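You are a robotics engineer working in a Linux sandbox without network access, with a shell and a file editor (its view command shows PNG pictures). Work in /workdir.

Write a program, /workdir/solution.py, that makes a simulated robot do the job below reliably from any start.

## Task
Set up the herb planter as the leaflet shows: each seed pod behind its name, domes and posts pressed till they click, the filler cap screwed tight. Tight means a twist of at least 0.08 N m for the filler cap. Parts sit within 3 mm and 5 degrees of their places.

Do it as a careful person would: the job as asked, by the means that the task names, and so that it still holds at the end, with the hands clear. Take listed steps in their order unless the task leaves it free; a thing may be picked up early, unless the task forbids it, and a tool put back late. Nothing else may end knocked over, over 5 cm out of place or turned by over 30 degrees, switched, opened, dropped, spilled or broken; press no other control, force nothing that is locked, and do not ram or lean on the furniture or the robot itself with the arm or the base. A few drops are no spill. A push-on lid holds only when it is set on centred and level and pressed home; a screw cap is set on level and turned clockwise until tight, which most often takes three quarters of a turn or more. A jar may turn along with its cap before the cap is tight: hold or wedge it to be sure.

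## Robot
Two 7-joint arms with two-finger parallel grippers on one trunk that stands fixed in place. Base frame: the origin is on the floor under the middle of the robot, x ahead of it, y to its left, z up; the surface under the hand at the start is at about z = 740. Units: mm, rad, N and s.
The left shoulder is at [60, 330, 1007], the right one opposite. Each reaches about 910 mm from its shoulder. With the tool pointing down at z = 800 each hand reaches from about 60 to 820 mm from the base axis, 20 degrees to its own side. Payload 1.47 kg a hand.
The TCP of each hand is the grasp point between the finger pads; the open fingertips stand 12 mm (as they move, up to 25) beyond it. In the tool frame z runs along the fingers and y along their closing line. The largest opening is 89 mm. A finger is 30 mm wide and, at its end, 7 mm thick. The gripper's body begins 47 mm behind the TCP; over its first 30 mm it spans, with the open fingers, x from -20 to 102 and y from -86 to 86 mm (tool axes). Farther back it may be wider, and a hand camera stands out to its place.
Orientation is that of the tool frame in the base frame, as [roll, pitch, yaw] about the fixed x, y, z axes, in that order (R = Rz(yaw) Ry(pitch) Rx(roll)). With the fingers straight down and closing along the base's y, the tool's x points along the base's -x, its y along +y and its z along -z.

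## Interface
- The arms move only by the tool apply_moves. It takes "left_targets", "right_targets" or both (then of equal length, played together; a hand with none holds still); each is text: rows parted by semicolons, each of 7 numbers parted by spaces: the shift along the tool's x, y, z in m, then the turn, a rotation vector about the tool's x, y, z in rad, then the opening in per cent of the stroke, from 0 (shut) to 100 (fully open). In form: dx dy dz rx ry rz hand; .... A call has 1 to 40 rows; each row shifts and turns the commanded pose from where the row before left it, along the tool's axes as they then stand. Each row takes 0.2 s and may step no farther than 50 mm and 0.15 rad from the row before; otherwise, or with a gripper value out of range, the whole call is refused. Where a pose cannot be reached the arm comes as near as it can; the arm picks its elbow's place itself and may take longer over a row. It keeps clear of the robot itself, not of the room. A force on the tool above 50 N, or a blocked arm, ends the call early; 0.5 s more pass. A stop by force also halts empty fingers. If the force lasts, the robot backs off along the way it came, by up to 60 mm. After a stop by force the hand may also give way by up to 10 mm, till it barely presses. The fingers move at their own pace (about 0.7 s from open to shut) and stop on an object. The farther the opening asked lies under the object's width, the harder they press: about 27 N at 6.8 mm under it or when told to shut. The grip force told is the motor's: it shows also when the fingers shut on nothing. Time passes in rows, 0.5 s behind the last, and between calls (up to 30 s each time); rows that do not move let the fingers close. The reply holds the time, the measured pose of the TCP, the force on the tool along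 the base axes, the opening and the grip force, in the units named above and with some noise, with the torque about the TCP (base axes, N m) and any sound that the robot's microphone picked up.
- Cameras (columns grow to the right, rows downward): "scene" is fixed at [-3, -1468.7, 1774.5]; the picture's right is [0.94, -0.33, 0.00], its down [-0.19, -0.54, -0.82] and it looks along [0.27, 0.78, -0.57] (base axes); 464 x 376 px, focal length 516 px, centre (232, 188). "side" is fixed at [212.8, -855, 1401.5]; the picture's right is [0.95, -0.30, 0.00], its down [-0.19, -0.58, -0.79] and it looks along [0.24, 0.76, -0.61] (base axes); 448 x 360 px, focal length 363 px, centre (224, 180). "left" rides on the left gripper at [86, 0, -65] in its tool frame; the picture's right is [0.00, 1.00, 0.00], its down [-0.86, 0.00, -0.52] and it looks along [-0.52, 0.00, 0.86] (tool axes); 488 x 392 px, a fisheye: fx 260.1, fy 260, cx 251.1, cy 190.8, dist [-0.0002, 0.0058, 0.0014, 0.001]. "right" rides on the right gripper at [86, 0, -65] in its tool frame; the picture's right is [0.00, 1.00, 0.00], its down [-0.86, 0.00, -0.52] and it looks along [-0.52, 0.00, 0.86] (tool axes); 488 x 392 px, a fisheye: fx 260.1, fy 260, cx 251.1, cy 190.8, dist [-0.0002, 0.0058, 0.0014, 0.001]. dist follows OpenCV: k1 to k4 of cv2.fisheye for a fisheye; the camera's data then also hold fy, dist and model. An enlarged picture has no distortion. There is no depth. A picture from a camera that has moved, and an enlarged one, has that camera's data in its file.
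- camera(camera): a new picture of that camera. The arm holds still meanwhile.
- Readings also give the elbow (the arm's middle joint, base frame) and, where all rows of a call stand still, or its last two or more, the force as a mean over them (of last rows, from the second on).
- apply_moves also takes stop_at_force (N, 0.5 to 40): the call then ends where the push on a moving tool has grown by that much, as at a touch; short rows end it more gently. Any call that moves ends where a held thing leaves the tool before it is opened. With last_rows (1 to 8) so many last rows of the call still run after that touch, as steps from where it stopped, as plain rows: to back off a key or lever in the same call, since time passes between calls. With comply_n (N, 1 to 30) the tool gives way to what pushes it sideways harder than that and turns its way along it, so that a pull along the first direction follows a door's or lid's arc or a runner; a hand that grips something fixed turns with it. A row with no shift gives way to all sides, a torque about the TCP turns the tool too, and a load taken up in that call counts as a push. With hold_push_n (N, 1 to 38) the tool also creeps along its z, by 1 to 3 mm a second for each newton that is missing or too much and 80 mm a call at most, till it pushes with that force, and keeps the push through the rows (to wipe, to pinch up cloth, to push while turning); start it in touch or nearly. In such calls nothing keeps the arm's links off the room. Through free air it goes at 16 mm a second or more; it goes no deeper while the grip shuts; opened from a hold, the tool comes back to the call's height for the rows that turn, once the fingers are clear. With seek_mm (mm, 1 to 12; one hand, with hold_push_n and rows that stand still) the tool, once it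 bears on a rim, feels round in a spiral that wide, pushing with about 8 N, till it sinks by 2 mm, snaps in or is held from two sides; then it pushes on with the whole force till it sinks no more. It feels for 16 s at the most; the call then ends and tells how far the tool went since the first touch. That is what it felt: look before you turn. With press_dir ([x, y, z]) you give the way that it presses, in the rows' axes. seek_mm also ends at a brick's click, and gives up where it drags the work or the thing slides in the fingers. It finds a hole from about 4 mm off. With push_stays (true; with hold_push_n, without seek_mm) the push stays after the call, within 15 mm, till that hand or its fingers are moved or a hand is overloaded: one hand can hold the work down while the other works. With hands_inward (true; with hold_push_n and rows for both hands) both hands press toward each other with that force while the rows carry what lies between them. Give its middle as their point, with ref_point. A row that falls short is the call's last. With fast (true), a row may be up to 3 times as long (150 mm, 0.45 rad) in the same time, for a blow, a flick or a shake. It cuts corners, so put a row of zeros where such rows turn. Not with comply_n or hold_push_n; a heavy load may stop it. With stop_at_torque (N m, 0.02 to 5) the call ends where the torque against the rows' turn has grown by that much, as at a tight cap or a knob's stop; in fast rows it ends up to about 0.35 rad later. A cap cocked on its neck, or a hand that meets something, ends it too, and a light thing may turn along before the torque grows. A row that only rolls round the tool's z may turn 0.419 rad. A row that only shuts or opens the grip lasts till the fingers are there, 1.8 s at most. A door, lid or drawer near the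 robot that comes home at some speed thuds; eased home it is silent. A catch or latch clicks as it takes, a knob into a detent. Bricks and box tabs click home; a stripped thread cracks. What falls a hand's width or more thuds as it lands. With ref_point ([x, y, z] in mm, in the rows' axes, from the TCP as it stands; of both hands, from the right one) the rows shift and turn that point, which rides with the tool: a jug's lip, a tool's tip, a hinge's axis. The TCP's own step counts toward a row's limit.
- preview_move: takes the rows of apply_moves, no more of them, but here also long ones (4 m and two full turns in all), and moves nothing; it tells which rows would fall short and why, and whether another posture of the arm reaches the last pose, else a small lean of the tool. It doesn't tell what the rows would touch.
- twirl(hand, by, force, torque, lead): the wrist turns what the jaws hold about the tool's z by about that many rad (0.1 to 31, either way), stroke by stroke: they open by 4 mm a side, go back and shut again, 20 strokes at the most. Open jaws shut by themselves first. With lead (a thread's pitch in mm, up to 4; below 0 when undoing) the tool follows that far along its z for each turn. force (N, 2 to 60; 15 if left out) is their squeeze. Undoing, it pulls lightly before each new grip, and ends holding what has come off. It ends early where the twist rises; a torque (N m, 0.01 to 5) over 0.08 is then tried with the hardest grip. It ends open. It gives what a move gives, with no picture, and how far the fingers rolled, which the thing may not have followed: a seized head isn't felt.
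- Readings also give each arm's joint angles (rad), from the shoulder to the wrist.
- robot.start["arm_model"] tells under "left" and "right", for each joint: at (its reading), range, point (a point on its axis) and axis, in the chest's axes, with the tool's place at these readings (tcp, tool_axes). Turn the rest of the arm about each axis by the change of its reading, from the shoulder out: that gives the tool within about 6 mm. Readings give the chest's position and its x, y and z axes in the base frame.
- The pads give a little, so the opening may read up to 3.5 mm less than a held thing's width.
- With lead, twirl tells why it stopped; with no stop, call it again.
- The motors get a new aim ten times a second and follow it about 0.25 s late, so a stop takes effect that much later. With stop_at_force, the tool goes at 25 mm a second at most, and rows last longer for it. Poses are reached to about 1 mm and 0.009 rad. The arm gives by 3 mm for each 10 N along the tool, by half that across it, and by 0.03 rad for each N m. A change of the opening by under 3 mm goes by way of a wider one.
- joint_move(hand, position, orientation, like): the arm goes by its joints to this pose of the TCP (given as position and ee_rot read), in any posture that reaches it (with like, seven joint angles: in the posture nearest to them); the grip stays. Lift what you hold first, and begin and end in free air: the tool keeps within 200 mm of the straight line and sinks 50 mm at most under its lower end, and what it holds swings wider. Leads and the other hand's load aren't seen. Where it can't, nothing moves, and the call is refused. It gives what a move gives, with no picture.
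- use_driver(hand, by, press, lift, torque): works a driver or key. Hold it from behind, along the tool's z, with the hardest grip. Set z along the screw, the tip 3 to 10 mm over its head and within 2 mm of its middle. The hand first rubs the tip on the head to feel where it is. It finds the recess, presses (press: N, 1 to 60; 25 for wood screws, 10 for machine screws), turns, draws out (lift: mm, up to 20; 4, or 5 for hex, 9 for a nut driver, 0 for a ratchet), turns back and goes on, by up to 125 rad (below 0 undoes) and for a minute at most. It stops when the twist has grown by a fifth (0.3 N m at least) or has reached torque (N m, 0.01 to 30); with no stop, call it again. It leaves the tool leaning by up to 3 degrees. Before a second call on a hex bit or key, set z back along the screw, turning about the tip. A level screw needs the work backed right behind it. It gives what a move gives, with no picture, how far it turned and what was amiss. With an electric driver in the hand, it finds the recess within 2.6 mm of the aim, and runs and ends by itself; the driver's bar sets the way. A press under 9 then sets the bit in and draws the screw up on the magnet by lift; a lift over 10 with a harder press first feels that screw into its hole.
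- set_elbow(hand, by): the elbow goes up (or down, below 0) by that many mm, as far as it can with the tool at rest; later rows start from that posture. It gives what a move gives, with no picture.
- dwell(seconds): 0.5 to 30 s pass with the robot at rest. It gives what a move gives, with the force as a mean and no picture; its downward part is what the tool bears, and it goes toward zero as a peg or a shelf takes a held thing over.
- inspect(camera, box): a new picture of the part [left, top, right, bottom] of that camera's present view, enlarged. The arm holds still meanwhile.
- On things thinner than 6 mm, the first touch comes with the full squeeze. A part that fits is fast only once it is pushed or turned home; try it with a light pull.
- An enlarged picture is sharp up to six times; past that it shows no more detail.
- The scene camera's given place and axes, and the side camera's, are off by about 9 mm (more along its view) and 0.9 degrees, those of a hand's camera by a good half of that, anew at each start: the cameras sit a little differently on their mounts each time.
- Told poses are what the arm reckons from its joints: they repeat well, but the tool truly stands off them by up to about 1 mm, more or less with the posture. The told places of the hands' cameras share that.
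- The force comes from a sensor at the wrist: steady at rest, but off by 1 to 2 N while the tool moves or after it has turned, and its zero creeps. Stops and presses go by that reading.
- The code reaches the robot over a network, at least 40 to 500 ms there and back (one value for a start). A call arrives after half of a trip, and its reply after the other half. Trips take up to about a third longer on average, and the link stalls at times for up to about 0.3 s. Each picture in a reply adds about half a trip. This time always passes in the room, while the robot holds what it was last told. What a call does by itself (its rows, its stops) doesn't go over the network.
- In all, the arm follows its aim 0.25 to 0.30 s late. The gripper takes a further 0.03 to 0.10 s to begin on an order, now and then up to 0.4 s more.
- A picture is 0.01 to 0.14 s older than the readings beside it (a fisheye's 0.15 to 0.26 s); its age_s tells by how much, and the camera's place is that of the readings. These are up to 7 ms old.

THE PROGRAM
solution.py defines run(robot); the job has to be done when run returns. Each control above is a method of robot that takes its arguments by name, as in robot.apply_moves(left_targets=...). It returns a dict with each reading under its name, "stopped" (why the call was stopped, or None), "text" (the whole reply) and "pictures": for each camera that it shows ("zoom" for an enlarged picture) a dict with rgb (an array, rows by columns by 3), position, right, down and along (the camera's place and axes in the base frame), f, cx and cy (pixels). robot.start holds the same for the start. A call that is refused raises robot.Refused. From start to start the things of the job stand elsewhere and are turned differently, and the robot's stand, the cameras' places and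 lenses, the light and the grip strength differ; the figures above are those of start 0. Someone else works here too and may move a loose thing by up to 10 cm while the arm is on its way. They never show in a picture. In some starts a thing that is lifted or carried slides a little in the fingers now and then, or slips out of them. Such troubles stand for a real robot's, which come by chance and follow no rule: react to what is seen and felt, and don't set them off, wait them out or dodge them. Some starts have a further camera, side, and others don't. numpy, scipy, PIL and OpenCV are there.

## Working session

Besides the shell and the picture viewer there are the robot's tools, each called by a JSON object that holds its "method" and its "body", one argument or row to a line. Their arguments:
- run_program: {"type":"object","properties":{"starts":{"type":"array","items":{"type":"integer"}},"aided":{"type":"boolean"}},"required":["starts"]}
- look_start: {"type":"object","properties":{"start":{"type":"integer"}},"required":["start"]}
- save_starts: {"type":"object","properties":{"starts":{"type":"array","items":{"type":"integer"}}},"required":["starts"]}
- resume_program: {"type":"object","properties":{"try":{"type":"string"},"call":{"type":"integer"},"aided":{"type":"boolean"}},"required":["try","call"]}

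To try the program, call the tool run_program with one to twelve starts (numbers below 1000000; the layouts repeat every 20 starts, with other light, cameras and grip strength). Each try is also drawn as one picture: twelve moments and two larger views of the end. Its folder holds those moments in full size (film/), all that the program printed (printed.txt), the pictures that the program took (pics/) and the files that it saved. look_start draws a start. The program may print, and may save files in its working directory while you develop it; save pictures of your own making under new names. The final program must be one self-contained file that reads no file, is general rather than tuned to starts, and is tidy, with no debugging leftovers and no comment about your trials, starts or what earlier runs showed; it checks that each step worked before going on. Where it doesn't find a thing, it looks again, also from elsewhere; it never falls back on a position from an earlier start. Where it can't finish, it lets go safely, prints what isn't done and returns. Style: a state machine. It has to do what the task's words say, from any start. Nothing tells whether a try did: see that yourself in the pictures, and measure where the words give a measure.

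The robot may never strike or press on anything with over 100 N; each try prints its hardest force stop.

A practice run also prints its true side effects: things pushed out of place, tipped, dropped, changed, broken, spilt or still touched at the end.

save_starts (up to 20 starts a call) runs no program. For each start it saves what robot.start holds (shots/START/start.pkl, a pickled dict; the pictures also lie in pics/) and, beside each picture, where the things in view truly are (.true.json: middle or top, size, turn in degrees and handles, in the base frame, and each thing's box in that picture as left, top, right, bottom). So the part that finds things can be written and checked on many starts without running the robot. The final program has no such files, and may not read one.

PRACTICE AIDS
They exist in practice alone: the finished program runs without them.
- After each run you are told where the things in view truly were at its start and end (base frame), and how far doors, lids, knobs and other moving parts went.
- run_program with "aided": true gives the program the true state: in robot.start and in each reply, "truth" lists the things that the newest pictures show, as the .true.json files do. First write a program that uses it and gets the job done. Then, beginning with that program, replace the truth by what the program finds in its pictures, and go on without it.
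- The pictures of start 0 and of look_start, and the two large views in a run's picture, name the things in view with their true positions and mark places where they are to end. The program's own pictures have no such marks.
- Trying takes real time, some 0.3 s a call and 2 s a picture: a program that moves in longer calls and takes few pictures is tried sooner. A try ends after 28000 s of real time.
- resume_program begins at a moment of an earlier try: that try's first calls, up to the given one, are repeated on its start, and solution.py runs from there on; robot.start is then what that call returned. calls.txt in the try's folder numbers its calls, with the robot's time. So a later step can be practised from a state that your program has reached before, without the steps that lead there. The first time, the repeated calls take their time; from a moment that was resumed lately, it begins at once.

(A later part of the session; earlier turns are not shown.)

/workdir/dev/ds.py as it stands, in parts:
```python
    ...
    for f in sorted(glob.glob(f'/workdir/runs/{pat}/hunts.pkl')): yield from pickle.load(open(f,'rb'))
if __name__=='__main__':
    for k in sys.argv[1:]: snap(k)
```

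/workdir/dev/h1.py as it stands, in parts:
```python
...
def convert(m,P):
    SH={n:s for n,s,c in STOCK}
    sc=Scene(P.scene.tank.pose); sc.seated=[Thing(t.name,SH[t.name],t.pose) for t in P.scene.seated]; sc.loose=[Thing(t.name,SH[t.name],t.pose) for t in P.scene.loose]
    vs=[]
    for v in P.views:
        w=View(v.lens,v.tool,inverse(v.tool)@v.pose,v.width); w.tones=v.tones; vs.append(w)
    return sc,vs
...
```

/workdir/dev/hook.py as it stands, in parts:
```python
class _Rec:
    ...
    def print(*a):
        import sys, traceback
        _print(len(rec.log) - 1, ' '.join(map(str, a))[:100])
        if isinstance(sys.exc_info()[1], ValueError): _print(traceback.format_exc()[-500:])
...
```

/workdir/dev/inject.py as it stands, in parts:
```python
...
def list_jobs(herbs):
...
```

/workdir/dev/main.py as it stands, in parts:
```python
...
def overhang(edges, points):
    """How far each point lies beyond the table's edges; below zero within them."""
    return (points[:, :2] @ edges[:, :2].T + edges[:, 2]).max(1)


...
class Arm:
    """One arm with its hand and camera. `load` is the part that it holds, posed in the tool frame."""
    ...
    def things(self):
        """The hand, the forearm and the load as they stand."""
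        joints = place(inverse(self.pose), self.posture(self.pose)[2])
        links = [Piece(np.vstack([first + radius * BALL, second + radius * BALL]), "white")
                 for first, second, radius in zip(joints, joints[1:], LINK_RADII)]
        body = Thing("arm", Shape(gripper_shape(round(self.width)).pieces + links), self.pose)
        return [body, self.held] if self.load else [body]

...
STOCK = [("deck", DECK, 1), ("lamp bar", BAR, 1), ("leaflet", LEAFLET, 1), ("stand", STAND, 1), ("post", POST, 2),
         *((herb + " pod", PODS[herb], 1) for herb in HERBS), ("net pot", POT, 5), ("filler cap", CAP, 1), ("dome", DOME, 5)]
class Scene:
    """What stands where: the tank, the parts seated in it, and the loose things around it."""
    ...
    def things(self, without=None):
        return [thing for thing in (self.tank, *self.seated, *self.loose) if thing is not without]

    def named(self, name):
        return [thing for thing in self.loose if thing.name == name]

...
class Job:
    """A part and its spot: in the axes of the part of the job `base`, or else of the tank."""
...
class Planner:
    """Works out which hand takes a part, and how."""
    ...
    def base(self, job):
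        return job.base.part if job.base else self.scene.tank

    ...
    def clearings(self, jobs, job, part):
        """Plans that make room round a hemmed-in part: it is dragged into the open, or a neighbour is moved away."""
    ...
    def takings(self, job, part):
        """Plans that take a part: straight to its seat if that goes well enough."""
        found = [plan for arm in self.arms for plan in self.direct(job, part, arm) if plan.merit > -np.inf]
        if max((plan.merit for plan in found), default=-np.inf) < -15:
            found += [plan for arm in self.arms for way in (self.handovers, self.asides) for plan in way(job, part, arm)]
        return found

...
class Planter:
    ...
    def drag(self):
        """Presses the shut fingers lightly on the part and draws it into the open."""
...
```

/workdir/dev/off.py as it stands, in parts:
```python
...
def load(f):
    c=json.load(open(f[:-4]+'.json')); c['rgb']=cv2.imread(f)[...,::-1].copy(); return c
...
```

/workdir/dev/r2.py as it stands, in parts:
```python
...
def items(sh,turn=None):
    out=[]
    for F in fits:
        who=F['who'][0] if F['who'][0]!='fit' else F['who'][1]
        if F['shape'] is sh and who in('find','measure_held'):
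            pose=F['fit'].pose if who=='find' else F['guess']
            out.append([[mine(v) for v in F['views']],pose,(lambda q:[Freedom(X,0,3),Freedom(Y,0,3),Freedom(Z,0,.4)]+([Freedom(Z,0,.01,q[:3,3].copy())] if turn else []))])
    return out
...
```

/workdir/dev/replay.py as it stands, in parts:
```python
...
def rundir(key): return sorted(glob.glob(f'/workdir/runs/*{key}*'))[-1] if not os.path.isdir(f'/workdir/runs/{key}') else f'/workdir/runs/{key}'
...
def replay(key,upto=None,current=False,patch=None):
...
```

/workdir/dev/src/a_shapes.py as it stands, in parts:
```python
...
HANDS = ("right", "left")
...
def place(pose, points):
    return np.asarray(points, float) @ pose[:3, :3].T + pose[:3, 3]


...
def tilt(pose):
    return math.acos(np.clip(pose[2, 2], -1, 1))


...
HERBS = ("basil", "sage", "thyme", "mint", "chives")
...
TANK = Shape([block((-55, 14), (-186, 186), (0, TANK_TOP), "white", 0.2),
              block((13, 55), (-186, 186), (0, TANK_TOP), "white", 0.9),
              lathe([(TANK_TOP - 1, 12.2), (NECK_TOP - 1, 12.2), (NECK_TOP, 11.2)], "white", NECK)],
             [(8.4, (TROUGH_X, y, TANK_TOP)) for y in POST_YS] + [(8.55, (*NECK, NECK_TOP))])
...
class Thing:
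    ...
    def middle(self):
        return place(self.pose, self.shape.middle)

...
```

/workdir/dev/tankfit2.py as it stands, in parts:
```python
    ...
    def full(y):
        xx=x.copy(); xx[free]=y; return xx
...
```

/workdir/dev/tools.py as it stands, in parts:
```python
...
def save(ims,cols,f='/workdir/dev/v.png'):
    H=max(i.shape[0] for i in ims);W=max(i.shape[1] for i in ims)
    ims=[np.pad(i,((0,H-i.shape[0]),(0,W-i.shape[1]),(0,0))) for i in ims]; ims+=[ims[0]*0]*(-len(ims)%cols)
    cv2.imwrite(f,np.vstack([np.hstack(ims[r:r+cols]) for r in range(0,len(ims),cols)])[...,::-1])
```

{"method": "run_program", "body": {
  "starts": [60,61,62,63,64,65,66,67,68,69],
  "aided": true
}}

```text
start 60: the program ran to its end; ended at 2058 s after 840 calls; force stops 0; side effects: none; picture: runs/025_start60/film.png
truly, at the start (base frame, mm): planter tank middle [476.0, -36.0, 775.0], turned -81.0 degrees; planting deck middle [340.0, -79.0, 748.0], turned -89.0 degrees; net pot middle [347.0, 351.0, 767.0], turned -176.0 degrees; basil seed pod middle [646.0, -313.0, 772.0], turned -74.0 degrees; net pot middle [473.0, 366.0, 767.0], turned -14.0 degrees; sage seed pod middle [559.0, -279.0, 772.0], turned -101.0 degrees; net pot middle [392.0, 207.0, 767.0], turned 179.0 degrees; thyme seed pod middle [580.0, -422.0, 772.0], turned -99.0 degrees; net pot middle [739.0, 267.0, 767.0], turned 35.0 degrees; mint seed pod middle [518.0, -364.0, 772.0], turned -112.0 degrees; net pot middle [468.0, 228.0, 767.0], turned -25.0 degrees; chives seed pod middle [538.0, -468.0, 772.0], turned -92.0 degrees; lamp bar middle [616.0, -45.0, 750.0], turned -84.0 degrees; grow dome middle [341.0, -300.0, 755.0], turned -100.0 degrees; grow dome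 middle [337.0, -383.0, 755.0], turned -96.0 degrees; grow dome middle [482.0, -527.0, 755.0], turned -74.0 degrees
truly, at the end (base frame, mm): planter tank middle [474.0, -36.0, 775.0], turned -82.0 degrees; planting deck middle [453.0, -40.0, 802.0], turned -82.0 degrees; net pot middle [436.0, 79.0, 795.0], turned -79.0 degrees; basil seed pod middle [646.0, -313.0, 772.0], turned -74.0 degrees; net pot middle [458.0, 57.0, 832.0], turned -9.0 degrees; sage seed pod middle [559.0, -279.0, 772.0], turned -101.0 degrees; net pot middle [392.0, 207.0, 767.0], turned 179.0 degrees; thyme seed pod middle [580.0, -422.0, 772.0], turned -99.0 degrees; net pot middle [739.0, 267.0, 767.0], turned 35.0 degrees; mint seed pod middle [518.0, -364.0, 772.0], turned -112.0 degrees; net pot middle [468.0, 228.0, 767.0], turned -25.0 degrees; chives seed pod middle [538.0, -468.0, 772.0], turned -92.0 degrees; lamp bar middle [453.0, -39.0, 947.0], turned 98.0 degrees; grow dome middle [341.0, -300.0, 755.0], turned -100.0 degrees; grow dome middle [337.0, -383.0, 755.0], turned -96.0 degrees; grow dome middle [482.0, -527.0, 755.0], turned -74.0 degrees
30 shove deck [340. -79. 748.] [34.  1.  0.]
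56 deck l [371 -79 748] 0.0 -38 drag
80 deck l [338 -78 748] 0.0 27 
111 carry (net pot): let go at [438.  78. 896.]
142 net pot l [445  66 825] 1.7 -9 over
168 seated net pot
178 carry (net pot): let go at [450.  58. 916.]
234 choose: not found: net pot
290 choose: not found: net pot
350 choose: not found: net pot
409 choose: not found: net pot
465 choose: not found: net pot
519 choose: not found: net pot
577 choose: not found: net pot
581 Not done: net pot
611 shove lamp bar [617. -44. 750.] [-46.  -5.  -0.]
645 lamp bar l [586 -47 750] 0.0 -10 
652 pick (lamp bar): the hand met something
674 lamp bar l [586 -47 750] 0.0 -13 
680 pick (lamp bar): the hand met something
709 lamp bar r [585 -47 750] 0.0 -15 
758 nudge (lamp bar): it catches on the way down
785 lamp bar r [ 751 -382  750] 0.0 23 
794 carry (lamp bar): stopped in row 2 (right hand): the held thing left the tool; the commanded pose is
815 lamp bar r [ 750 -381  750] 0.0 21 
840 The planter is set up.
real 3100 cpu 447 calls 841

start 61: the program ran to its end; ended at 2395 s after 856 calls; force stops 0; side effects: none; picture: runs/025_start61/film.png
truly, at the start (base frame, mm): planter tank middle [520.0, 39.0, 775.0], turned -94.0 degrees; planting deck middle [391.0, 18.0, 748.0], turned -92.0 degrees; net pot middle [401.0, 259.0, 767.0], turned 44.0 degrees; basil seed pod middle [720.0, -214.0, 772.0], turned -83.0 degrees; net pot middle [400.0, 410.0, 767.0], turned -67.0 degrees; sage seed pod middle [638.0, -230.0, 772.0], turned -109.0 degrees; net pot middle [478.0, 275.0, 767.0], turned -105.0 degrees; thyme seed pod middle [669.0, -326.0, 772.0], turned -67.0 degrees; net pot middle [626.0, 434.0, 767.0], turned 122.0 degrees; mint seed pod middle [653.0, -280.0, 772.0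], turned -91.0 degrees; net pot middle [499.0, 397.0, 767.0], turned -121.0 degrees; chives seed pod middle [605.0, -353.0, 772.0], turned -86.0 degrees; lamp bar middle [644.0, -4.0, 750.0], turned 92.0 degrees; grow dome middle [403.0, -194.0, 755.0], turned 83.0 degrees; grow dome middle [407.0, -271.0, 755.0], turned 0.0 degrees; grow dome middle [404.0, -393.0, 755.0], turned -72.0 degrees
truly, at the end (base frame, mm): planter tank middle [520.0, 39.0, 775.0], turned -94.0 degrees; planting deck middle [391.0, 18.0, 748.0], turned -92.0 degrees; net pot middle [401.0, 259.0, 767.0], turned 44.0 degrees; basil seed pod middle [720.0, -214.0, 772.0], turned -83.0 degrees; net pot middle [400.0, 410.0, 767.0], turned -67.0 degrees; sage seed pod middle [638.0, -230.0, 772.0], turned -109.0 degrees; net pot middle [478.0, 275.0, 767.0], turned -105.0 degrees; thyme seed pod middle [669.0, -326.0, 772.0], turned -67.0 degrees; net pot middle [626.0, 434.0, 767.0], turned 122.0 degrees; mint seed pod middle [653.0, -280.0, 772.0], turned -91.0 degrees; net pot middle [499.0, 397.0, 767.0], turned -121.0 degrees; chives seed pod middle [605.0, -353.0, 772.0], turned -86.0 degrees; lamp bar middle [644.0, -4.0, 750.0], turned 92.0 degrees; grow dome middle [403.0, -194.0, 755.0], turned 83.0 degrees; grow dome middle [407.0, -271.0, 755.0], turned 0.0 degrees; grow dome middle [404.0, -393.0, 755.0], turned -72.0 degrees
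37 carry (post): let go at [495. -90. 994.]
94 choose: not found: post
148 choose: not found: post
203 post l [584 331 833] 0.0 25 
214 carry (post): let go at [543. 139. 995.]
279 choose: not found: post
343 choose: not found: post
407 choose: not found: post
470 choose: not found: post
473 Not done: post
473 choose: not found: post
530 choose: not found: post
584 choose: not found: post
638 choose: not found: post
692 choose: not found: post
745 choose: not found: post
799 choose: not found: post
852 choose: not found: post
856 Not done: post
856 The planter is set up.
real 3362 cpu 547 calls 857

start 62: the program ran to its end; ended at 688 s after 289 calls; force stops 0; side effects: none; picture: runs/025_start62/film.png
truly, at the start (base frame, mm): planter tank middle [540.0, -29.0, 775.0], turned -89.0 degrees; planting deck middle [407.0, -74.0, 748.0], turned -89.0 degrees; net pot middle [569.0, 220.0, 767.0], turned 111.0 degrees; basil seed pod middle [652.0, -314.0, 772.0], turned -100.0 degrees; net pot middle [426.0, 358.0, 767.0], turned 2.0 degrees; sage seed pod middle [594.0, -300.0, 772.0], turned -5.0 degrees; net pot middle [394.0, 269.0, 767.0], turned -76.0 degrees; thyme seed pod middle [748.0, -363.0, 772.0], turned -86.0 degrees; net pot middle [641.0, 361.0, 767.0], turned -49.0 degrees; mint seed pod middle [637.0, -392.0, 772.0], turned -107.0 degrees; net pot middle [421.0, 170.0, 767.0], turned 110.0 degrees; chives seed pod middle [610.0, -450.0, 772.0], turned -95.0 degrees; lamp bar middle [648.0, -41.0, 750.0], turned -93.0 degrees; grow dome middle [425.0, -279.0, 755.0], turned 83.0 degrees; grow dome middle [426.0, -393.0, 755.0], turned -98.0 degrees; grow dome middle [425.0, -463.0, 755.0], turned -80.0 degrees
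truly, at the end (base frame, mm): planter tank middle [540.0, -29.0, 775.0], turned -89.0 degrees; planting deck middle [520.0, -30.0, 802.0], turned -89.0 degrees; net pot middle [517.0, 89.0, 795.0], turned 68.0 degrees; basil seed pod middle [652.0, -314.0, 772.0], turned -100.0 degrees; net pot middle [426.0, 358.0, 767.0], turned 2.0 degrees; sage seed pod middle [594.0, -300.0, 772.0], turned -5.0 degrees; net pot middle [394.0, 269.0, 767.0], turned -76.0 degrees; thyme seed pod middle [748.0, -363.0, 772.0], turned -86.0 degrees; net pot middle [524.0, -150.0, 795.0], turned -91.0 degrees; mint seed pod middle [637.0, -392.0, 772.0], turned -107.0 degrees; net pot middle [421.0, 170.0, 767.0], turned 110.0 degrees; chives seed pod middle [610.0, -450.0, 772.0], turned -95.0 degrees; lamp bar middle [648.0, -41.0, 750.0], turned -93.0 degrees; grow dome middle [524.0, -150.0, 828.0], turned 105.0 degrees; grow dome middle [426.0, -393.0, 755.0], turned -98.0 degrees; grow dome middle [425.0, -463.0, 755.0], turned -80.0 degrees
62 approach (net pot): the hand met something
104 seated net pot
113 carry (net pot): let go at [615. 242. 919.]
144 net pot l [627 294 770] 0.0 23 
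159 seated net pot
170 carry (dome): let go at [ 427. -278.  867.]
202 dome r [ 541 -293  759] 0.0 26 
211 carry (dome): let go at [ 541. -263.  893.]
244 dome l [ 398 -198  759] 0.0 26 
260 seated dome
260 dome r [ 376 -292  756] 3.1 -3 over
287 seated dome
289 The planter is set up.
real 1100 cpu 116 calls 290

start 63: the program ran to its end; ended at 1065 s after 454 calls; force stops 0; side effects: none; picture: runs/025_start63/film.png
truly, at the start (base frame, mm): planter tank middle [555.0, -120.0, 775.0], turned -91.0 degrees; planting deck middle [439.0, -151.0, 748.0], turned -86.0 degrees; net pot middle [577.0, 293.0, 767.0], turned -2.0 degrees; basil seed pod middle [586.0, -388.0, 772.0], turned -103.0 degrees; net pot middle [466.0, 317.0, 767.0], turned 77.0 degrees; sage seed pod middle [620.0, -341.0, 772.0], turned -86.0 degrees; net pot middle [506.0, 177.0, 767.0], turned 125.0 degrees; thyme seed pod middle [768.0, -455.0, 772.0], turned -4.0 degrees; net pot middle [680.0, 338.0, 767.0], turned 25.0 degrees; mint seed pod middle [699.0, -392.0, 772.0], turned -58.0 degrees; net pot middle [747.0, 260.0, 767.0], turned -160.0 degrees; chives seed pod middle [629.0, -491.0, 772.0], turned -78.0 degrees; lamp bar middle [699.0, -103.0, 750.0], turned 94.0 degrees; grow dome middle [431.0, -378.0, 755.0], turned -91.0 degrees; grow dome middle [456.0, -446.0, 755.0], turned 13.0 degrees; grow dome middle [520.0, -576.0, 755.0], turned -82.0 degrees
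truly, at the end (base frame, mm): planter tank middle [555.0, -119.0, 775.0], turned -91.0 degrees; planting deck middle [535.0, -118.0, 802.0], turned -91.0 degrees; net pot middle [577.0, 293.0, 767.0], turned -2.0 degrees; basil seed pod middle [586.0, -388.0, 772.0], turned -103.0 degrees; net pot middle [534.0, -177.0, 795.0], turned 12.0 degrees; sage seed pod middle [537.0, -59.0, 803.0], turned 56.0 degrees; net pot middle [536.0, -58.0, 795.0], turned 94.0 degrees; thyme seed pod middle [768.0, -455.0, 772.0], turned -4.0 degrees; net pot middle [680.0, 338.0, 767.0], turned 25.0 degrees; mint seed pod middle [533.0, -177.0, 802.0], turned 49.0 degrees; net pot middle [747.0, 260.0, 767.0], turned -160.0 degrees; chives seed pod middle [629.0, -491.0, 772.0], turned -78.0 degrees; lamp bar middle [700.0, -103.0, 750.0], turned 94.0 degrees; grow dome middle [431.0, -378.0, 755.0], turned -91.0 degrees; grow dome middle [456.0, -446.0, 755.0], turned 13.0 degrees; grow dome middle [520.0, -576.0, 755.0], turned -82.0 degrees
40 carry (filler cap): let go at [ 588. -235.  868.]
73 filler cap r [ 671 -321  748] 0.0 19 
92 seated filler cap
111 approach (deck): the hand met something
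147 deck l [ 554 -121  808] 0.1 8 
169 seated deck
176 pick (net pot): the fingers shut to 0 mm
208 net pot l [507 177 768] 0.0 27 
249 carry (sage pod): let go at [ 596. -265.  933.]
280 mint pod r [ 699 -392  772] 0.0 26 
289 carry (mint pod): let go at [ 657. -339.  912.]
321 mint pod r [ 666 -340  753] 1.5 -40 aside
361 mint pod l [430 110 753] 1.5 -4 over
389 seated mint pod
389 sage pod r [ 638 -260  753] 1.5 -79 aside
426 sage pod l [502 160 753] 1.5 -5 over
453 seated sage pod
454 The planter is set up.
real 1631 cpu 167 calls 455

start 64: the program ran to its end; ended at 1217 s after 550 calls; force stops 0; side effects: none; picture: runs/025_start64/film.png
truly, at the start (base frame, mm): planter tank middle [519.0, -118.0, 775.0], turned -95.0 degrees; planting deck middle [391.0, -77.0, 748.0], turned -86.0 degrees; net pot middle [322.0, 257.0, 767.0], turned 101.0 degrees; basil seed pod middle [715.0, -368.0, 772.0], turned 81.0 degrees; net pot middle [421.0, 237.0, 767.0], turned -50.0 degrees; sage seed pod middle [598.0, -350.0, 772.0], turned -86.0 degrees; net pot middle [445.0, 126.0, 767.0], turned 0.0 degrees; thyme seed pod middle [661.0, -438.0, 772.0], turned 40.0 degrees; net pot middle [538.0, 157.0, 767.0], turned -167.0 degrees; mint seed pod middle [584.0, -421.0, 772.0], turned -91.0 degrees; net pot middle [782.0, 257.0, 767.0], turned 154.0 degrees; chives seed pod middle [664.0, -493.0, 772.0], turned -54.0 degrees; lamp bar middle [641.0, -105.0, 750.0], turned -89.0 degrees; grow dome middle [388.0, -369.0, 755.0], turned -96.0 degrees; grow dome middle [447.0, -436.0, 755.0], turned -93.0 degrees; grow dome middle [380.0, -531.0, 755.0], turned -62.0 degrees
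truly, at the end (base frame, mm): planter tank middle [519.0, -118.0, 775.0], turned -95.0 degrees; planting deck middle [499.0, -117.0, 802.0], turned -95.0 degrees; net pot middle [508.0, 2.0, 795.0], turned 107.0 degrees; basil seed pod middle [508.0, 2.0, 802.0], turned -175.0 degrees; net pot middle [494.0, -178.0, 795.0], turned -38.0 degrees; sage seed pod middle [598.0, -350.0, 772.0], turned -86.0 degrees; net pot middle [445.0, 126.0, 767.0], turned 0.0 degrees; thyme seed pod middle [661.0, -438.0, 772.0], turned 40.0 degrees; net pot middle [538.0, 157.0, 767.0], turned -167.0 degrees; mint seed pod middle [494.0, -179.0, 802.0], turned 111.0 degrees; net pot middle [782.0, 257.0, 767.0], turned 154.0 degrees; chives seed pod middle [664.0, -493.0, 772.0], turned -54.0 degrees; lamp bar middle [641.0, -105.0, 750.0], turned -89.0 degrees; grow dome middle [388.0, -369.0, 755.0], turned -96.0 degrees; grow dome middle [447.0, -436.0, 755.0], turned -93.0 degrees; grow dome middle [380.0, -531.0, 755.0], turned -62.0 degrees
38 carry (filler cap): let go at [ 544. -235.  868.]
70 filler cap r [ 561 -326  749] 3.1 -71 aside
109 filler cap r [ 480 -530  749] 3.1 -38 aside
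147 filler cap r [ 580 -531  749] 3.1 -38 aside
185 filler cap r [ 491 -520  749] 3.1 -38 aside
223 filler cap r [ 590 -540  749] 3.1 -38 aside
262 filler cap r [ 491 -520  749] 3.1 -38 aside
301 filler cap r [ 569 -530  749] 3.1 -38 aside
318 Not done: filler cap
327 carry (deck): let go at [ 499. -116.  862.]
349 deck r [422 -89 748] 0.0 -38 drag
374 deck l [389 -85 748] 0.0 24 
394 seated deck
435 carry (mint pod): let go at [ 584. -421.  908.]
466 basil pod r [ 715 -368  772] 0.0 26 
477 carry (basil pod): let go at [ 670. -288.  910.]
508 basil pod r [ 702 -342  772] 0.0 27 
523 seated basil pod
523 mint pod r [ 588 -427  753] 1.5 -14 over
549 seated mint pod
550 The planter is set up.
real 1901 cpu 185 calls 551

start 65: the program ran to its end; ended at 1122 s after 429 calls; force stops 0; side effects: herbs pot1 on the floor; picture: runs/025_start65/film.png
truly, at the start (base frame, mm): planter tank middle [559.0, -65.0, 775.0], turned -89.0 degrees; planting deck middle [434.0, -91.0, 748.0], turned -89.0 degrees; net pot middle [444.0, 187.0, 767.0], turned 139.0 degrees; basil seed pod middle [771.0, -319.0, 772.0], turned -72.0 degrees; net pot middle [471.0, 265.0, 767.0], turned -85.0 degrees; sage seed pod middle [683.0, -305.0, 772.0], turned -100.0 degrees; net pot middle [803.0, 299.0, 767.0], turned -39.0 degrees; thyme seed pod middle [800.0, -370.0, 772.0], turned -152.0 degrees; net pot middle [552.0, 264.0, 767.0], turned -179.0 degrees; mint seed pod middle [730.0, -367.0, 772.0], turned 2.0 degrees; net pot middle [561.0, 189.0, 767.0], turned -104.0 degrees; chives seed pod middle [656.0, -355.0, 772.0], turned -71.0 degrees; lamp bar middle [714.0, -79.0, 750.0], turned -95.0 degrees; grow dome middle [451.0, -316.0, 755.0],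 turned -92.0 degrees; grow dome middle [460.0, -383.0, 755.0], turned -90.0 degrees; grow dome middle [440.0, -464.0, 755.0], turned 42.0 degrees
truly, at the end (base frame, mm): planter tank middle [559.0, -65.0, 775.0], turned -89.0 degrees; planting deck middle [539.0, -65.0, 802.0], turned -89.0 degrees; net pot middle [538.0, -6.0, 795.0], turned 137.0 degrees; basil seed pod middle [771.0, -319.0, 772.0], turned -72.0 degrees; net pot middle [665.0, 225.0, 18.0], turned -4.0 degrees; sage seed pod middle [683.0, -305.0, 772.0], turned -100.0 degrees; net pot middle [803.0, 299.0, 767.0], turned -39.0 degrees; thyme seed pod middle [800.0, -370.0, 772.0], turned -152.0 degrees; net pot middle [552.0, 264.0, 767.0], turned -179.0 degrees; mint seed pod middle [730.0, -367.0, 772.0], turned 2.0 degrees; net pot middle [541.0, -185.0, 795.0], turned 42.0 degrees; chives seed pod middle [656.0, -355.0, 772.0], turned -71.0 degrees; lamp bar middle [539.0, -65.0, 947.0], turned -89.0 degrees; grow dome middle [451.0, -316.0, 755.0], turned -92.0 degrees; grow dome middle [460.0, -383.0, 755.0], turned -90.0 degrees; grow dome middle [440.0, -464.0, 755.0], turned 42.0 degrees
28 shove deck [434. -91. 748.] [39.  1.  0.]
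53 deck l [470 -90 748] 0.0 -38 drag
78 deck r [438 -91 748] 0.0 20 
108 carry (net pot): let go at [490. 187. 893.]
174 net pot l [561 189 767] 0.0 27 
185 carry (net pot): let go at [547.  72. 895.]
253 net pot l [399 162 759] 1.3 -3 over
280 seated net pot
280 net pot l [482 172 759] 1.3 -19 over
307 seated net pot
339 shove lamp bar [714. -79. 750.] [-54.   5.   0.]
400 lamp bar r [671 -74 750] 0.0 -1 
429 The planter is set up.
real 1686 cpu 178 calls 430

start 66: the program ran to its end; ended at 366 s after 177 calls; force stops 0; side effects: none; picture: runs/025_start66/film.png
truly, at the start (base frame, mm): planter tank middle [431.0, -18.0, 775.0], turned -84.0 degrees; planting deck middle [309.0, -46.0, 748.0], turned -92.0 degrees; net pot middle [373.0, 245.0, 767.0], turned -69.0 degrees; basil seed pod middle [645.0, -275.0, 772.0], turned -119.0 degrees; net pot middle [469.0, 296.0, 767.0], turned -91.0 degrees; sage seed pod middle [527.0, -249.0, 772.0], turned -70.0 degrees; net pot middle [479.0, 459.0, 767.0], turned -9.0 degrees; thyme seed pod middle [617.0, -344.0, 772.0], turned -107.0 degrees; net pot middle [555.0, 370.0, 767.0], turned 91.0 degrees; mint seed pod middle [564.0, -304.0, 772.0], turned -105.0 degrees; net pot middle [732.0, 257.0, 767.0], turned 79.0 degrees; chives seed pod middle [504.0, -412.0, 772.0], turned -17.0 degrees; lamp bar middle [587.0, -13.0, 750.0], turned -89.0 degrees; grow dome middle [314.0, -265.0, 755.0], turned -87.0 degrees; grow dome middle [363.0, -343.0, 755.0], turned -110.0 degrees; grow dome middle [372.0, -433.0, 755.0], turned -23.0 degrees
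truly, at the end (base frame, mm): planter tank middle [431.0, -18.0, 775.0], turned -84.0 degrees; planting deck middle [325.0, -47.0, 748.0], turned -93.0 degrees; net pot middle [373.0, 245.0, 767.0], turned -69.0 degrees; basil seed pod middle [645.0, -275.0, 772.0], turned -119.0 degrees; net pot middle [469.0, 296.0, 767.0], turned -91.0 degrees; sage seed pod middle [527.0, -249.0, 772.0], turned -70.0 degrees; net pot middle [479.0, 459.0, 767.0], turned -9.0 degrees; thyme seed pod middle [617.0, -344.0, 772.0], turned -107.0 degrees; net pot middle [555.0, 370.0, 767.0], turned 91.0 degrees; mint seed pod middle [564.0, -304.0, 772.0], turned -105.0 degrees; net pot middle [732.0, 257.0, 767.0], turned 79.0 degrees; chives seed pod middle [504.0, -412.0, 772.0], turned -17.0 degrees; lamp bar middle [587.0, -13.0, 750.0], turned -89.0 degrees; grow dome middle [314.0, -265.0, 755.0], turned -87.0 degrees; grow dome middle [363.0, -343.0, 755.0], turned -110.0 degrees; grow dome middle [372.0, -433.0, 755.0], turned -23.0 degrees
29 shove deck [309. -46. 748.] [18. -0.  0.]
54 choose: no hand can take: deck
74 choose: no hand can take: deck
94 choose: no hand can take: deck
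114 choose: no hand can take: deck
134 choose: no hand can take: deck
154 choose: no hand can take: deck
174 choose: no hand can take: deck
177 Not done: deck
177 The planter is set up.
real 526 cpu 61 calls 178

start 67: the program ran to its end; ended at 572 s after 256 calls; force stops 0; side effects: none; picture: runs/025_start67/film.png
truly, at the start (base frame, mm): planter tank middle [521.0, -5.0, 775.0], turned -93.0 degrees; planting deck middle [395.0, -30.0, 748.0], turned -96.0 degrees; net pot middle [399.0, 270.0, 767.0], turned -63.0 degrees; basil seed pod middle [666.0, -230.0, 772.0], turned -98.0 degrees; net pot middle [597.0, 380.0, 767.0], turned 58.0 degrees; sage seed pod middle [582.0, -232.0, 772.0], turned -72.0 degrees; net pot middle [776.0, 235.0, 767.0], turned 169.0 degrees; thyme seed pod middle [716.0, -287.0, 772.0], turned -114.0 degrees; net pot middle [485.0, 451.0, 767.0], turned -19.0 degrees; mint seed pod middle [583.0, -284.0, 772.0], turned -100.0 degrees; net pot middle [558.0, 248.0, 767.0], turned 82.0 degrees; chives seed pod middle [609.0, -353.0, 772.0], turned -107.0 degrees; lamp bar middle [641.0, -3.0, 750.0], turned -88.0 degrees; grow dome middle [381.0, -269.0, 755.0], turned -5.0 degrees; grow dome middle [413.0, -342.0, 755.0], turned -79.0 degrees; grow dome middle [426.0, -466.0, 755.0], turned -72.0 degrees
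truly, at the end (base frame, mm): planter tank middle [520.0, -5.0, 775.0], turned -93.0 degrees; planting deck middle [395.0, -30.0, 748.0], turned -96.0 degrees; net pot middle [399.0, 270.0, 767.0], turned -63.0 degrees; basil seed pod middle [666.0, -230.0, 772.0], turned -98.0 degrees; net pot middle [597.0, 380.0, 767.0], turned 58.0 degrees; sage seed pod middle [582.0, -232.0, 772.0], turned -72.0 degrees; net pot middle [776.0, 235.0, 767.0], turned 169.0 degrees; thyme seed pod middle [716.0, -287.0, 772.0], turned -114.0 degrees; net pot middle [485.0, 451.0, 767.0], turned -19.0 degrees; mint seed pod middle [583.0, -284.0, 772.0], turned -100.0 degrees; net pot middle [558.0, 248.0, 767.0], turned 82.0 degrees; chives seed pod middle [609.0, -353.0, 772.0], turned -107.0 degrees; lamp bar middle [641.0, -3.0, 750.0], turned -88.0 degrees; grow dome middle [381.0, -269.0, 755.0], turned -5.0 degrees; grow dome middle [413.0, -342.0, 755.0], turned -79.0 degrees; grow dome middle [426.0, -466.0, 755.0], turned -72.0 degrees
37 carry (post): let go at [ 662.  285. 1032.]
60 post l [664 285 834] 0.0 22 
70 carry (post): let go at [ 640.  222. 1123.]
100 post l [664 229 834] 0.0 23 
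115 seated post
115 choose: no hand can take: post
134 choose: no hand can take: post
153 choose: no hand can take: post
174 choose: no hand can take: post
193 choose: no hand can take: post
212 choose: no hand can take: post
231 choose: no hand can take: post
252 choose: no hand can take: post
256 Not done: post
256 The planter is set up.
real 858 cpu 87 calls 257

start 68: the program ran to its end; ended at 1334 s after 513 calls; force stops 0; side effects: none; picture: runs/025_start68/film.png
truly, at the start (base frame, mm): planter tank middle [435.0, -5.0, 775.0], turned -83.0 degrees; planting deck middle [280.0, 29.0, 748.0], turned -92.0 degrees; net pot middle [472.0, 401.0, 767.0], turned 32.0 degrees; basil seed pod middle [575.0, -274.0, 772.0], turned -94.0 degrees; net pot middle [521.0, 272.0, 767.0], turned 35.0 degrees; sage seed pod middle [472.0, -257.0, 772.0], turned -60.0 degrees; net pot middle [415.0, 300.0, 767.0], turned 149.0 degrees; thyme seed pod middle [562.0, -365.0, 772.0], turned 12.0 degrees; net pot middle [328.0, 300.0, 767.0], turned -88.0 degrees; mint seed pod middle [495.0, -324.0, 772.0], turned -101.0 degrees; net pot middle [337.0, 400.0, 767.0], turned 71.0 degrees; chives seed pod middle [507.0, -377.0, 772.0], turned -92.0 degrees; lamp bar middle [565.0, -51.0, 750.0], turned -94.0 degrees; grow dome middle [284.0, -179.0, 755.0], turned 68.0 degrees; grow dome middle [322.0, -306.0, 755.0], turned -69.0 degrees; grow dome middle [338.0, -435.0, 755.0], turned -84.0 degrees
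truly, at the end (base frame, mm): planter tank middle [435.0, -5.0, 775.0], turned -83.0 degrees; planting deck middle [415.0, -8.0, 802.0], turned -83.0 degrees; net pot middle [472.0, 401.0, 767.0], turned 32.0 degrees; basil seed pod middle [575.0, -274.0, 772.0], turned -94.0 degrees; net pot middle [422.0, -69.0, 795.0], turned 101.0 degrees; sage seed pod middle [472.0, -257.0, 772.0], turned -60.0 degrees; net pot middle [415.0, 300.0, 767.0], turned 149.0 degrees; thyme seed pod middle [562.0, -365.0, 772.0], turned 12.0 degrees; net pot middle [408.0, 51.0, 795.0], turned -156.0 degrees; mint seed pod middle [495.0, -324.0, 772.0], turned -101.0 degrees; net pot middle [339.0, 403.0, 767.0], turned 75.0 degrees; chives seed pod middle [507.0, -377.0, 772.0], turned -92.0 degrees; lamp bar middle [565.0, -51.0, 750.0], turned -94.0 degrees; grow dome middle [422.0, -69.0, 828.0], turned -137.0 degrees; grow dome middle [322.0, -306.0, 755.0], turned -69.0 degrees; grow dome middle [338.0, -435.0, 755.0], turned -84.0 degrees
60 carry (net pot): let go at [364. 189. 894.]
77 seated net pot
86 carry (net pot): let go at [455.  46. 915.]
129 net pot l [498 174 758] 1.3 -38 aside
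166 net pot l [300   0 758] 1.3 -3 over
191 seated net pot
201 carry (dome): let go at [355. -48. 873.]
233 dome r [ 413 -256  755] 0.0 24 
243 carry (dome): let go at [410. -80. 889.]
273 dome r [ 411 -112  828] 0.0 27 
288 seated dome
288 dome l [315 373 764] 1.6 -46 aside
351 choose: not found: dome
404 choose: not found: dome
458 choose: not found: dome
486 dome r [291  -1 764] 1.6 -11 over
512 seated dome
513 The planter is set up.
real 2076 cpu 319 calls 514

start 69: the program ran to its end; ended at 1304 s after 592 calls; force stops 0; side effects: none; picture: runs/025_start69/film.png
truly, at the start (base frame, mm): planter tank middle [432.0, -59.0, 775.0], turned -88.0 degrees; planting deck middle [281.0, -103.0, 748.0], turned -96.0 degrees; net pot middle [281.0, 224.0, 767.0], turned -63.0 degrees; basil seed pod middle [554.0, -303.0, 772.0], turned 173.0 degrees; net pot middle [299.0, 136.0, 767.0], turned -83.0 degrees; sage seed pod middle [509.0, -298.0, 772.0], turned -99.0 degrees; net pot middle [367.0, 218.0, 767.0], turned -104.0 degrees; thyme seed pod middle [570.0, -416.0, 772.0], turned -52.0 degrees; net pot middle [334.0, 378.0, 767.0], turned -52.0 degrees; mint seed pod middle [569.0, -361.0, 772.0], turned -30.0 degrees; net pot middle [614.0, 230.0, 767.0], turned 21.0 degrees; chives seed pod middle [513.0, -380.0, 772.0], turned -95.0 degrees; lamp bar middle [545.0, -79.0, 750.0], turned -92.0 degrees; grow dome middle [268.0, -306.0, 755.0], turned -81.0 degrees; grow dome middle [301.0, -382.0, 755.0], turned -84.0 degrees; grow dome middle [278.0, -468.0, 755.0], turned -69.0 degrees
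truly, at the end (base frame, mm): planter tank middle [432.0, -59.0, 775.0], turned -88.0 degrees; planting deck middle [412.0, -60.0, 802.0], turned -88.0 degrees; net pot middle [410.0, 0.0, 795.0], turned -110.0 degrees; basil seed pod middle [554.0, -303.0, 772.0], turned 173.0 degrees; net pot middle [412.0, -61.0, 795.0], turned -108.0 degrees; sage seed pod middle [502.0, -127.0, 752.0], turned 2.0 degrees; net pot middle [367.0, 218.0, 767.0], turned -104.0 degrees; thyme seed pod middle [505.0, -74.0, 761.0], turned -28.0 degrees; net pot middle [334.0, 378.0, 767.0], turned -52.0 degrees; mint seed pod middle [569.0, -361.0, 772.0], turned -30.0 degrees; net pot middle [614.0, 230.0, 767.0], turned 21.0 degrees; chives seed pod middle [513.0, -380.0, 772.0], turned -95.0 degrees; lamp bar middle [545.0, -79.0, 750.0], turned -92.0 degrees; grow dome middle [410.0, 0.0, 828.0], turned -75.0 degrees; grow dome middle [301.0, -382.0, 755.0], turned -84.0 degrees; grow dome middle [278.0, -468.0, 755.0], turned -69.0 degrees
25 calibrate: the pictures of the tank do not agree
55 shove deck [ 281. -104.  748.] [43. -5. -0.]
82 deck l [ 321 -108  748] 0.0 -39 drag
107 deck r [ 289 -107  748] 0.0 26 
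173 carry (sage pod): let go at [435. -75. 933.]
206 thyme pod r [ 571 -416  772] 0.0 25 
215 carry (thyme pod): let go at [412. -61. 924.]
245 choose: no hand can take: thyme pod, sage pod
266 choose: no hand can take: thyme pod, sage pod
285 choose: no hand can take: thyme pod, sage pod
305 choose: no hand can take: thyme pod, sage pod
325 choose: no hand can take: thyme pod, sage pod
345 choose: no hand can take: thyme pod, sage pod
348 Not done: sage pod
348 choose: no hand can take: thyme pod
367 choose: no hand can take: thyme pod
387 choose: no hand can take: thyme pod
407 choose: no hand can take: thyme pod
427 choose: no hand can take: thyme pod
446 choose: no hand can take: thyme pod
466 choose: no hand can take: thyme pod
486 choose: no hand can take: thyme pod
489 Not done: thyme pod
498 carry (dome): let go at [ 394. -157.  889.]
545 dome l [ 248 -315  756] 0.0 26 
562 seated dome
562 dome r [ 335 -306  756] 3.1 -3 over
590 seated dome
592 The planter is set up.
real 2048 cpu 195 calls 593
```

```bash
cd /workdir/dev; export OMP_NUM_THREADS=1; (python ds.py 025_start66:55 025_start67:135 025_start69:246 025_start64:110 025_start68:490 > a.log 2>&1 &); (python ds.py 025_start60:291 025_start61:280 > b.log 2>&1 &); python - <<'EOF'
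from PIL import Image
import glob
ims=[]
for s in (60,61,66,67,69,68):
    f=sorted(glob.glob(f'../runs/025_start{s}/film/*.png'))[-1 if s!=68 else 8]; ims.append(Image.open(f).convert('RGB')); print(f,ims[-1].size)
w,h=ims[0].size
W=Image.new('RGB',(w*3,h*2))
for i,im in enumerate(ims): W.paste(im,(w*(i%3),h*(i//3)))
W.save('v.png')
EOF
cat sh.py cl.py
```

```text
../runs/025_start60/film/11_2058s.png (640, 400)
../runs/025_start61/film/11_2395s.png (640, 400)
../runs/025_start66/film/11_366s.png (640, 400)
../runs/025_start67/film/11_572s.png (640, 400)
../runs/025_start69/film/11_1304s.png (640, 400)
../runs/025_start68/film/08_807s.png (640, 400)
# sh.py RUN k,k,k ... raw pictures
from replay import *
ims=[]
for a in range(1,len(sys.argv),2):
    R=Fake(sys.argv[a])
    for k in map(int,sys.argv[a+1].split(',')):
        while R.log[k][0] not in('camera','inspect'): k+=1
        im=R.log[k][2]['pictures'][R.log[k][1]['camera'] if R.log[k][0]=='camera' else 'zoom']['rgb']; im=cv2.resize(im,(int(330*im.shape[1]/im.shape[0]),330),interpolation=cv2.INTER_AREA)[:,:410].copy()
        im=np.uint8(255*(im/255.)**.8); cv2.putText(im,'%s %d'%(sys.argv[a][-2:],k),(3,14),0,.5,(255,255,0),1,cv2.LINE_AA); ims.append(im)
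save(ims,4)
from replay import *
for a in sys.argv[1:]:
    run,k0,k1=a.split(':'); R=Fake(run); print(run,[k for k,(n,_,r) in enumerate(R.log) if n=='inspect' and int(k0)<=k<=int(k1)])
```

View /workdir/dev/v.png

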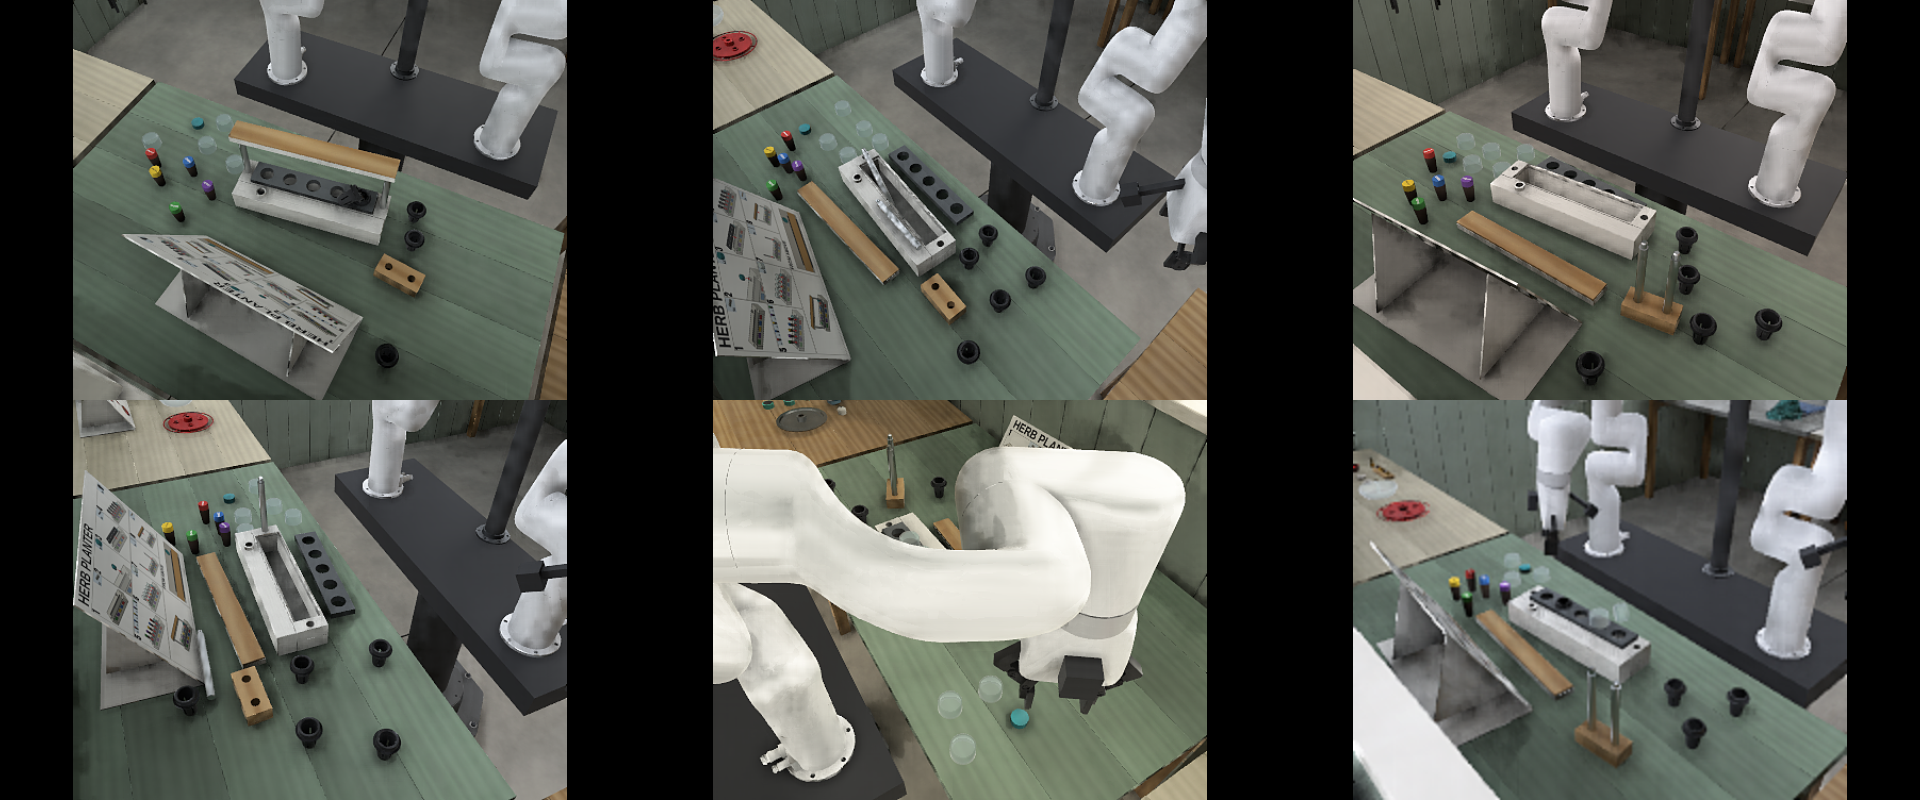

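```bash
cd /workdir/dev; export OMP_NUM_THREADS=1; sleep 420; cat a.log b.log; cat > t15.py <<'EOF'
# t15.py RUN k NAME: the scene at a choose, from a replay; cached
from replay import *
import io,contextlib,types,time
SHN={n:s for n,s,c in STOCK}; SHN.update({'spare '+n:s for n,s,c in STOCK})
def at(run,k):
    fn=rundir(run)+'/at%d.pkl'%k
    if not os.path.exists(fn):
        with contextlib.redirect_stdout(io.StringIO()): m,R,P,_,_=replay(run,k,patch=lambda *a:None)
        sc=P.scene
        pickle.dump(dict(tank=sc.tank.pose,edges=sc.edges,seated=[(t.name,t.pose) for t in sc.seated],loose=[(t.name,t.pose) for t in sc.loose],start=R.start,jobs=[(j.name,j.spot,j.base and j.base.part and j.base.part.pose,j.base and j.base.name) for j in P.jobs]),open(fn,'wb'))
    h=pickle.load(open(fn,'rb'))
    sc=Scene.__new__(Scene); sc.tank=Thing('tank',TANK,h['tank']); sc.table=h['tank'][2,3]; sc.edges=h['edges']
    sc.seated=[Thing(n,SHN[n],p) for n,p in h['seated']]; sc.loose=[Thing(n,SHN[n],p) for n,p in h['loose']]
    arms=[Arm(types.SimpleNamespace(start=h['start']),s) for s in HANDS]; kinds={j.name:j.kind for j in list_jobs(HERBS)}
    jobs=[Job(n,kinds[n],spot,bn and Job(bn,kinds[bn],(0,0),None,None if bp is None else Thing(bn,SHN[bn],bp))) for n,spot,bp,bn in h['jobs']]
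    return sc,Planner(sc,arms),jobs
def tell(P):
    kinds={}
    for p in P:
        key=(p.arm.side[0],p.part.name,tuple(p.part.middle.round().astype(int).tolist()),'drag' if p.drag is not None else 'aside' if p.aside else 'over' if p.next_grip is not None else 'direct')
        if key not in kinds or p.merit>kinds[key].merit: kinds[key]=p
    for k,p in kinds.items(): print('   ',*k,round(p.merit),'' if p.drag is None else p.drag.round())
def plan_view(sc,c,r=260):
    im=np.full((2*r*1,2*r*1,3),255,np.uint8)
    px=lambda p:np.int32(np.stack([r-(p[...,1]-c[1]),r-(p[...,0]-c[0])],-1))
    for t in sc.things():
        for piece in t.shape.pieces: cv2.polylines(im,[cv2.convexHull(px(place(t.pose,piece.points)))],True,(0,0,0) if t not in sc.loose else (200,0,0),1)
    g=np.stack(np.meshgrid(np.arange(-r,r,3.)+c[0],np.arange(-r,r,3.)+c[1]),-1).reshape(-1,2)
    for p in px(g[overhang(sc.edges,g)>0]): cv2.circle(im,tuple(p.tolist()),0,(0,0,255))
    return im
if __name__=='__main__':
    ims=[]
    for a in sys.argv[1:]:
        run,k,name=a.split(':'); sc,pl,jobs=at(run,int(k)); job=[j for j in jobs if j.name==name][0]; part=sc.named(name)[-1]
        print(run,k,name,part.middle.round(),'tilt %.2f'%tilt(part.pose)); t=time.time(); tell(pl.takings(job,part)+pl.clearings(jobs+[j for j in list_jobs(HERBS) if j.name=='lamp bar'],job,part)); ims.append(plan_view(sc,part.middle))
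    save(ims,min(3,len(ims)))
EOF
```

```text
025_start60 291 3
025_start61 280 4
```

```bash
cd /workdir/dev; export OMP_NUM_THREADS=1; timeout 570 python t15.py 025_start66:55:deck 025_start67:116:post "025_start69:246:sage pod" "025_start64:71:filler cap" "025_start64:110:filler cap"; cat a.log b.log
```

```text
025_start66 55 deck [325. -47. 748.] tilt 0.00
025_start67 116 post [726. 140. 750.] tilt 1.57
025_start69 246 sage pod [ 503. -126.  753.] tilt 1.50
025_start64 71 filler cap [ 561. -326.  749.] tilt 3.14
    r filler cap (561, -326, 749) aside -70 
025_start64 110 filler cap [ 480. -530.  749.] tilt 3.13
    r filler cap (480, -530, 749) aside -38 
025_start66 55 0
025_start67 135 1
025_start69 246 2
025_start64 110 2
025_start68 490 8
025_start60 291 3
025_start61 280 4
```

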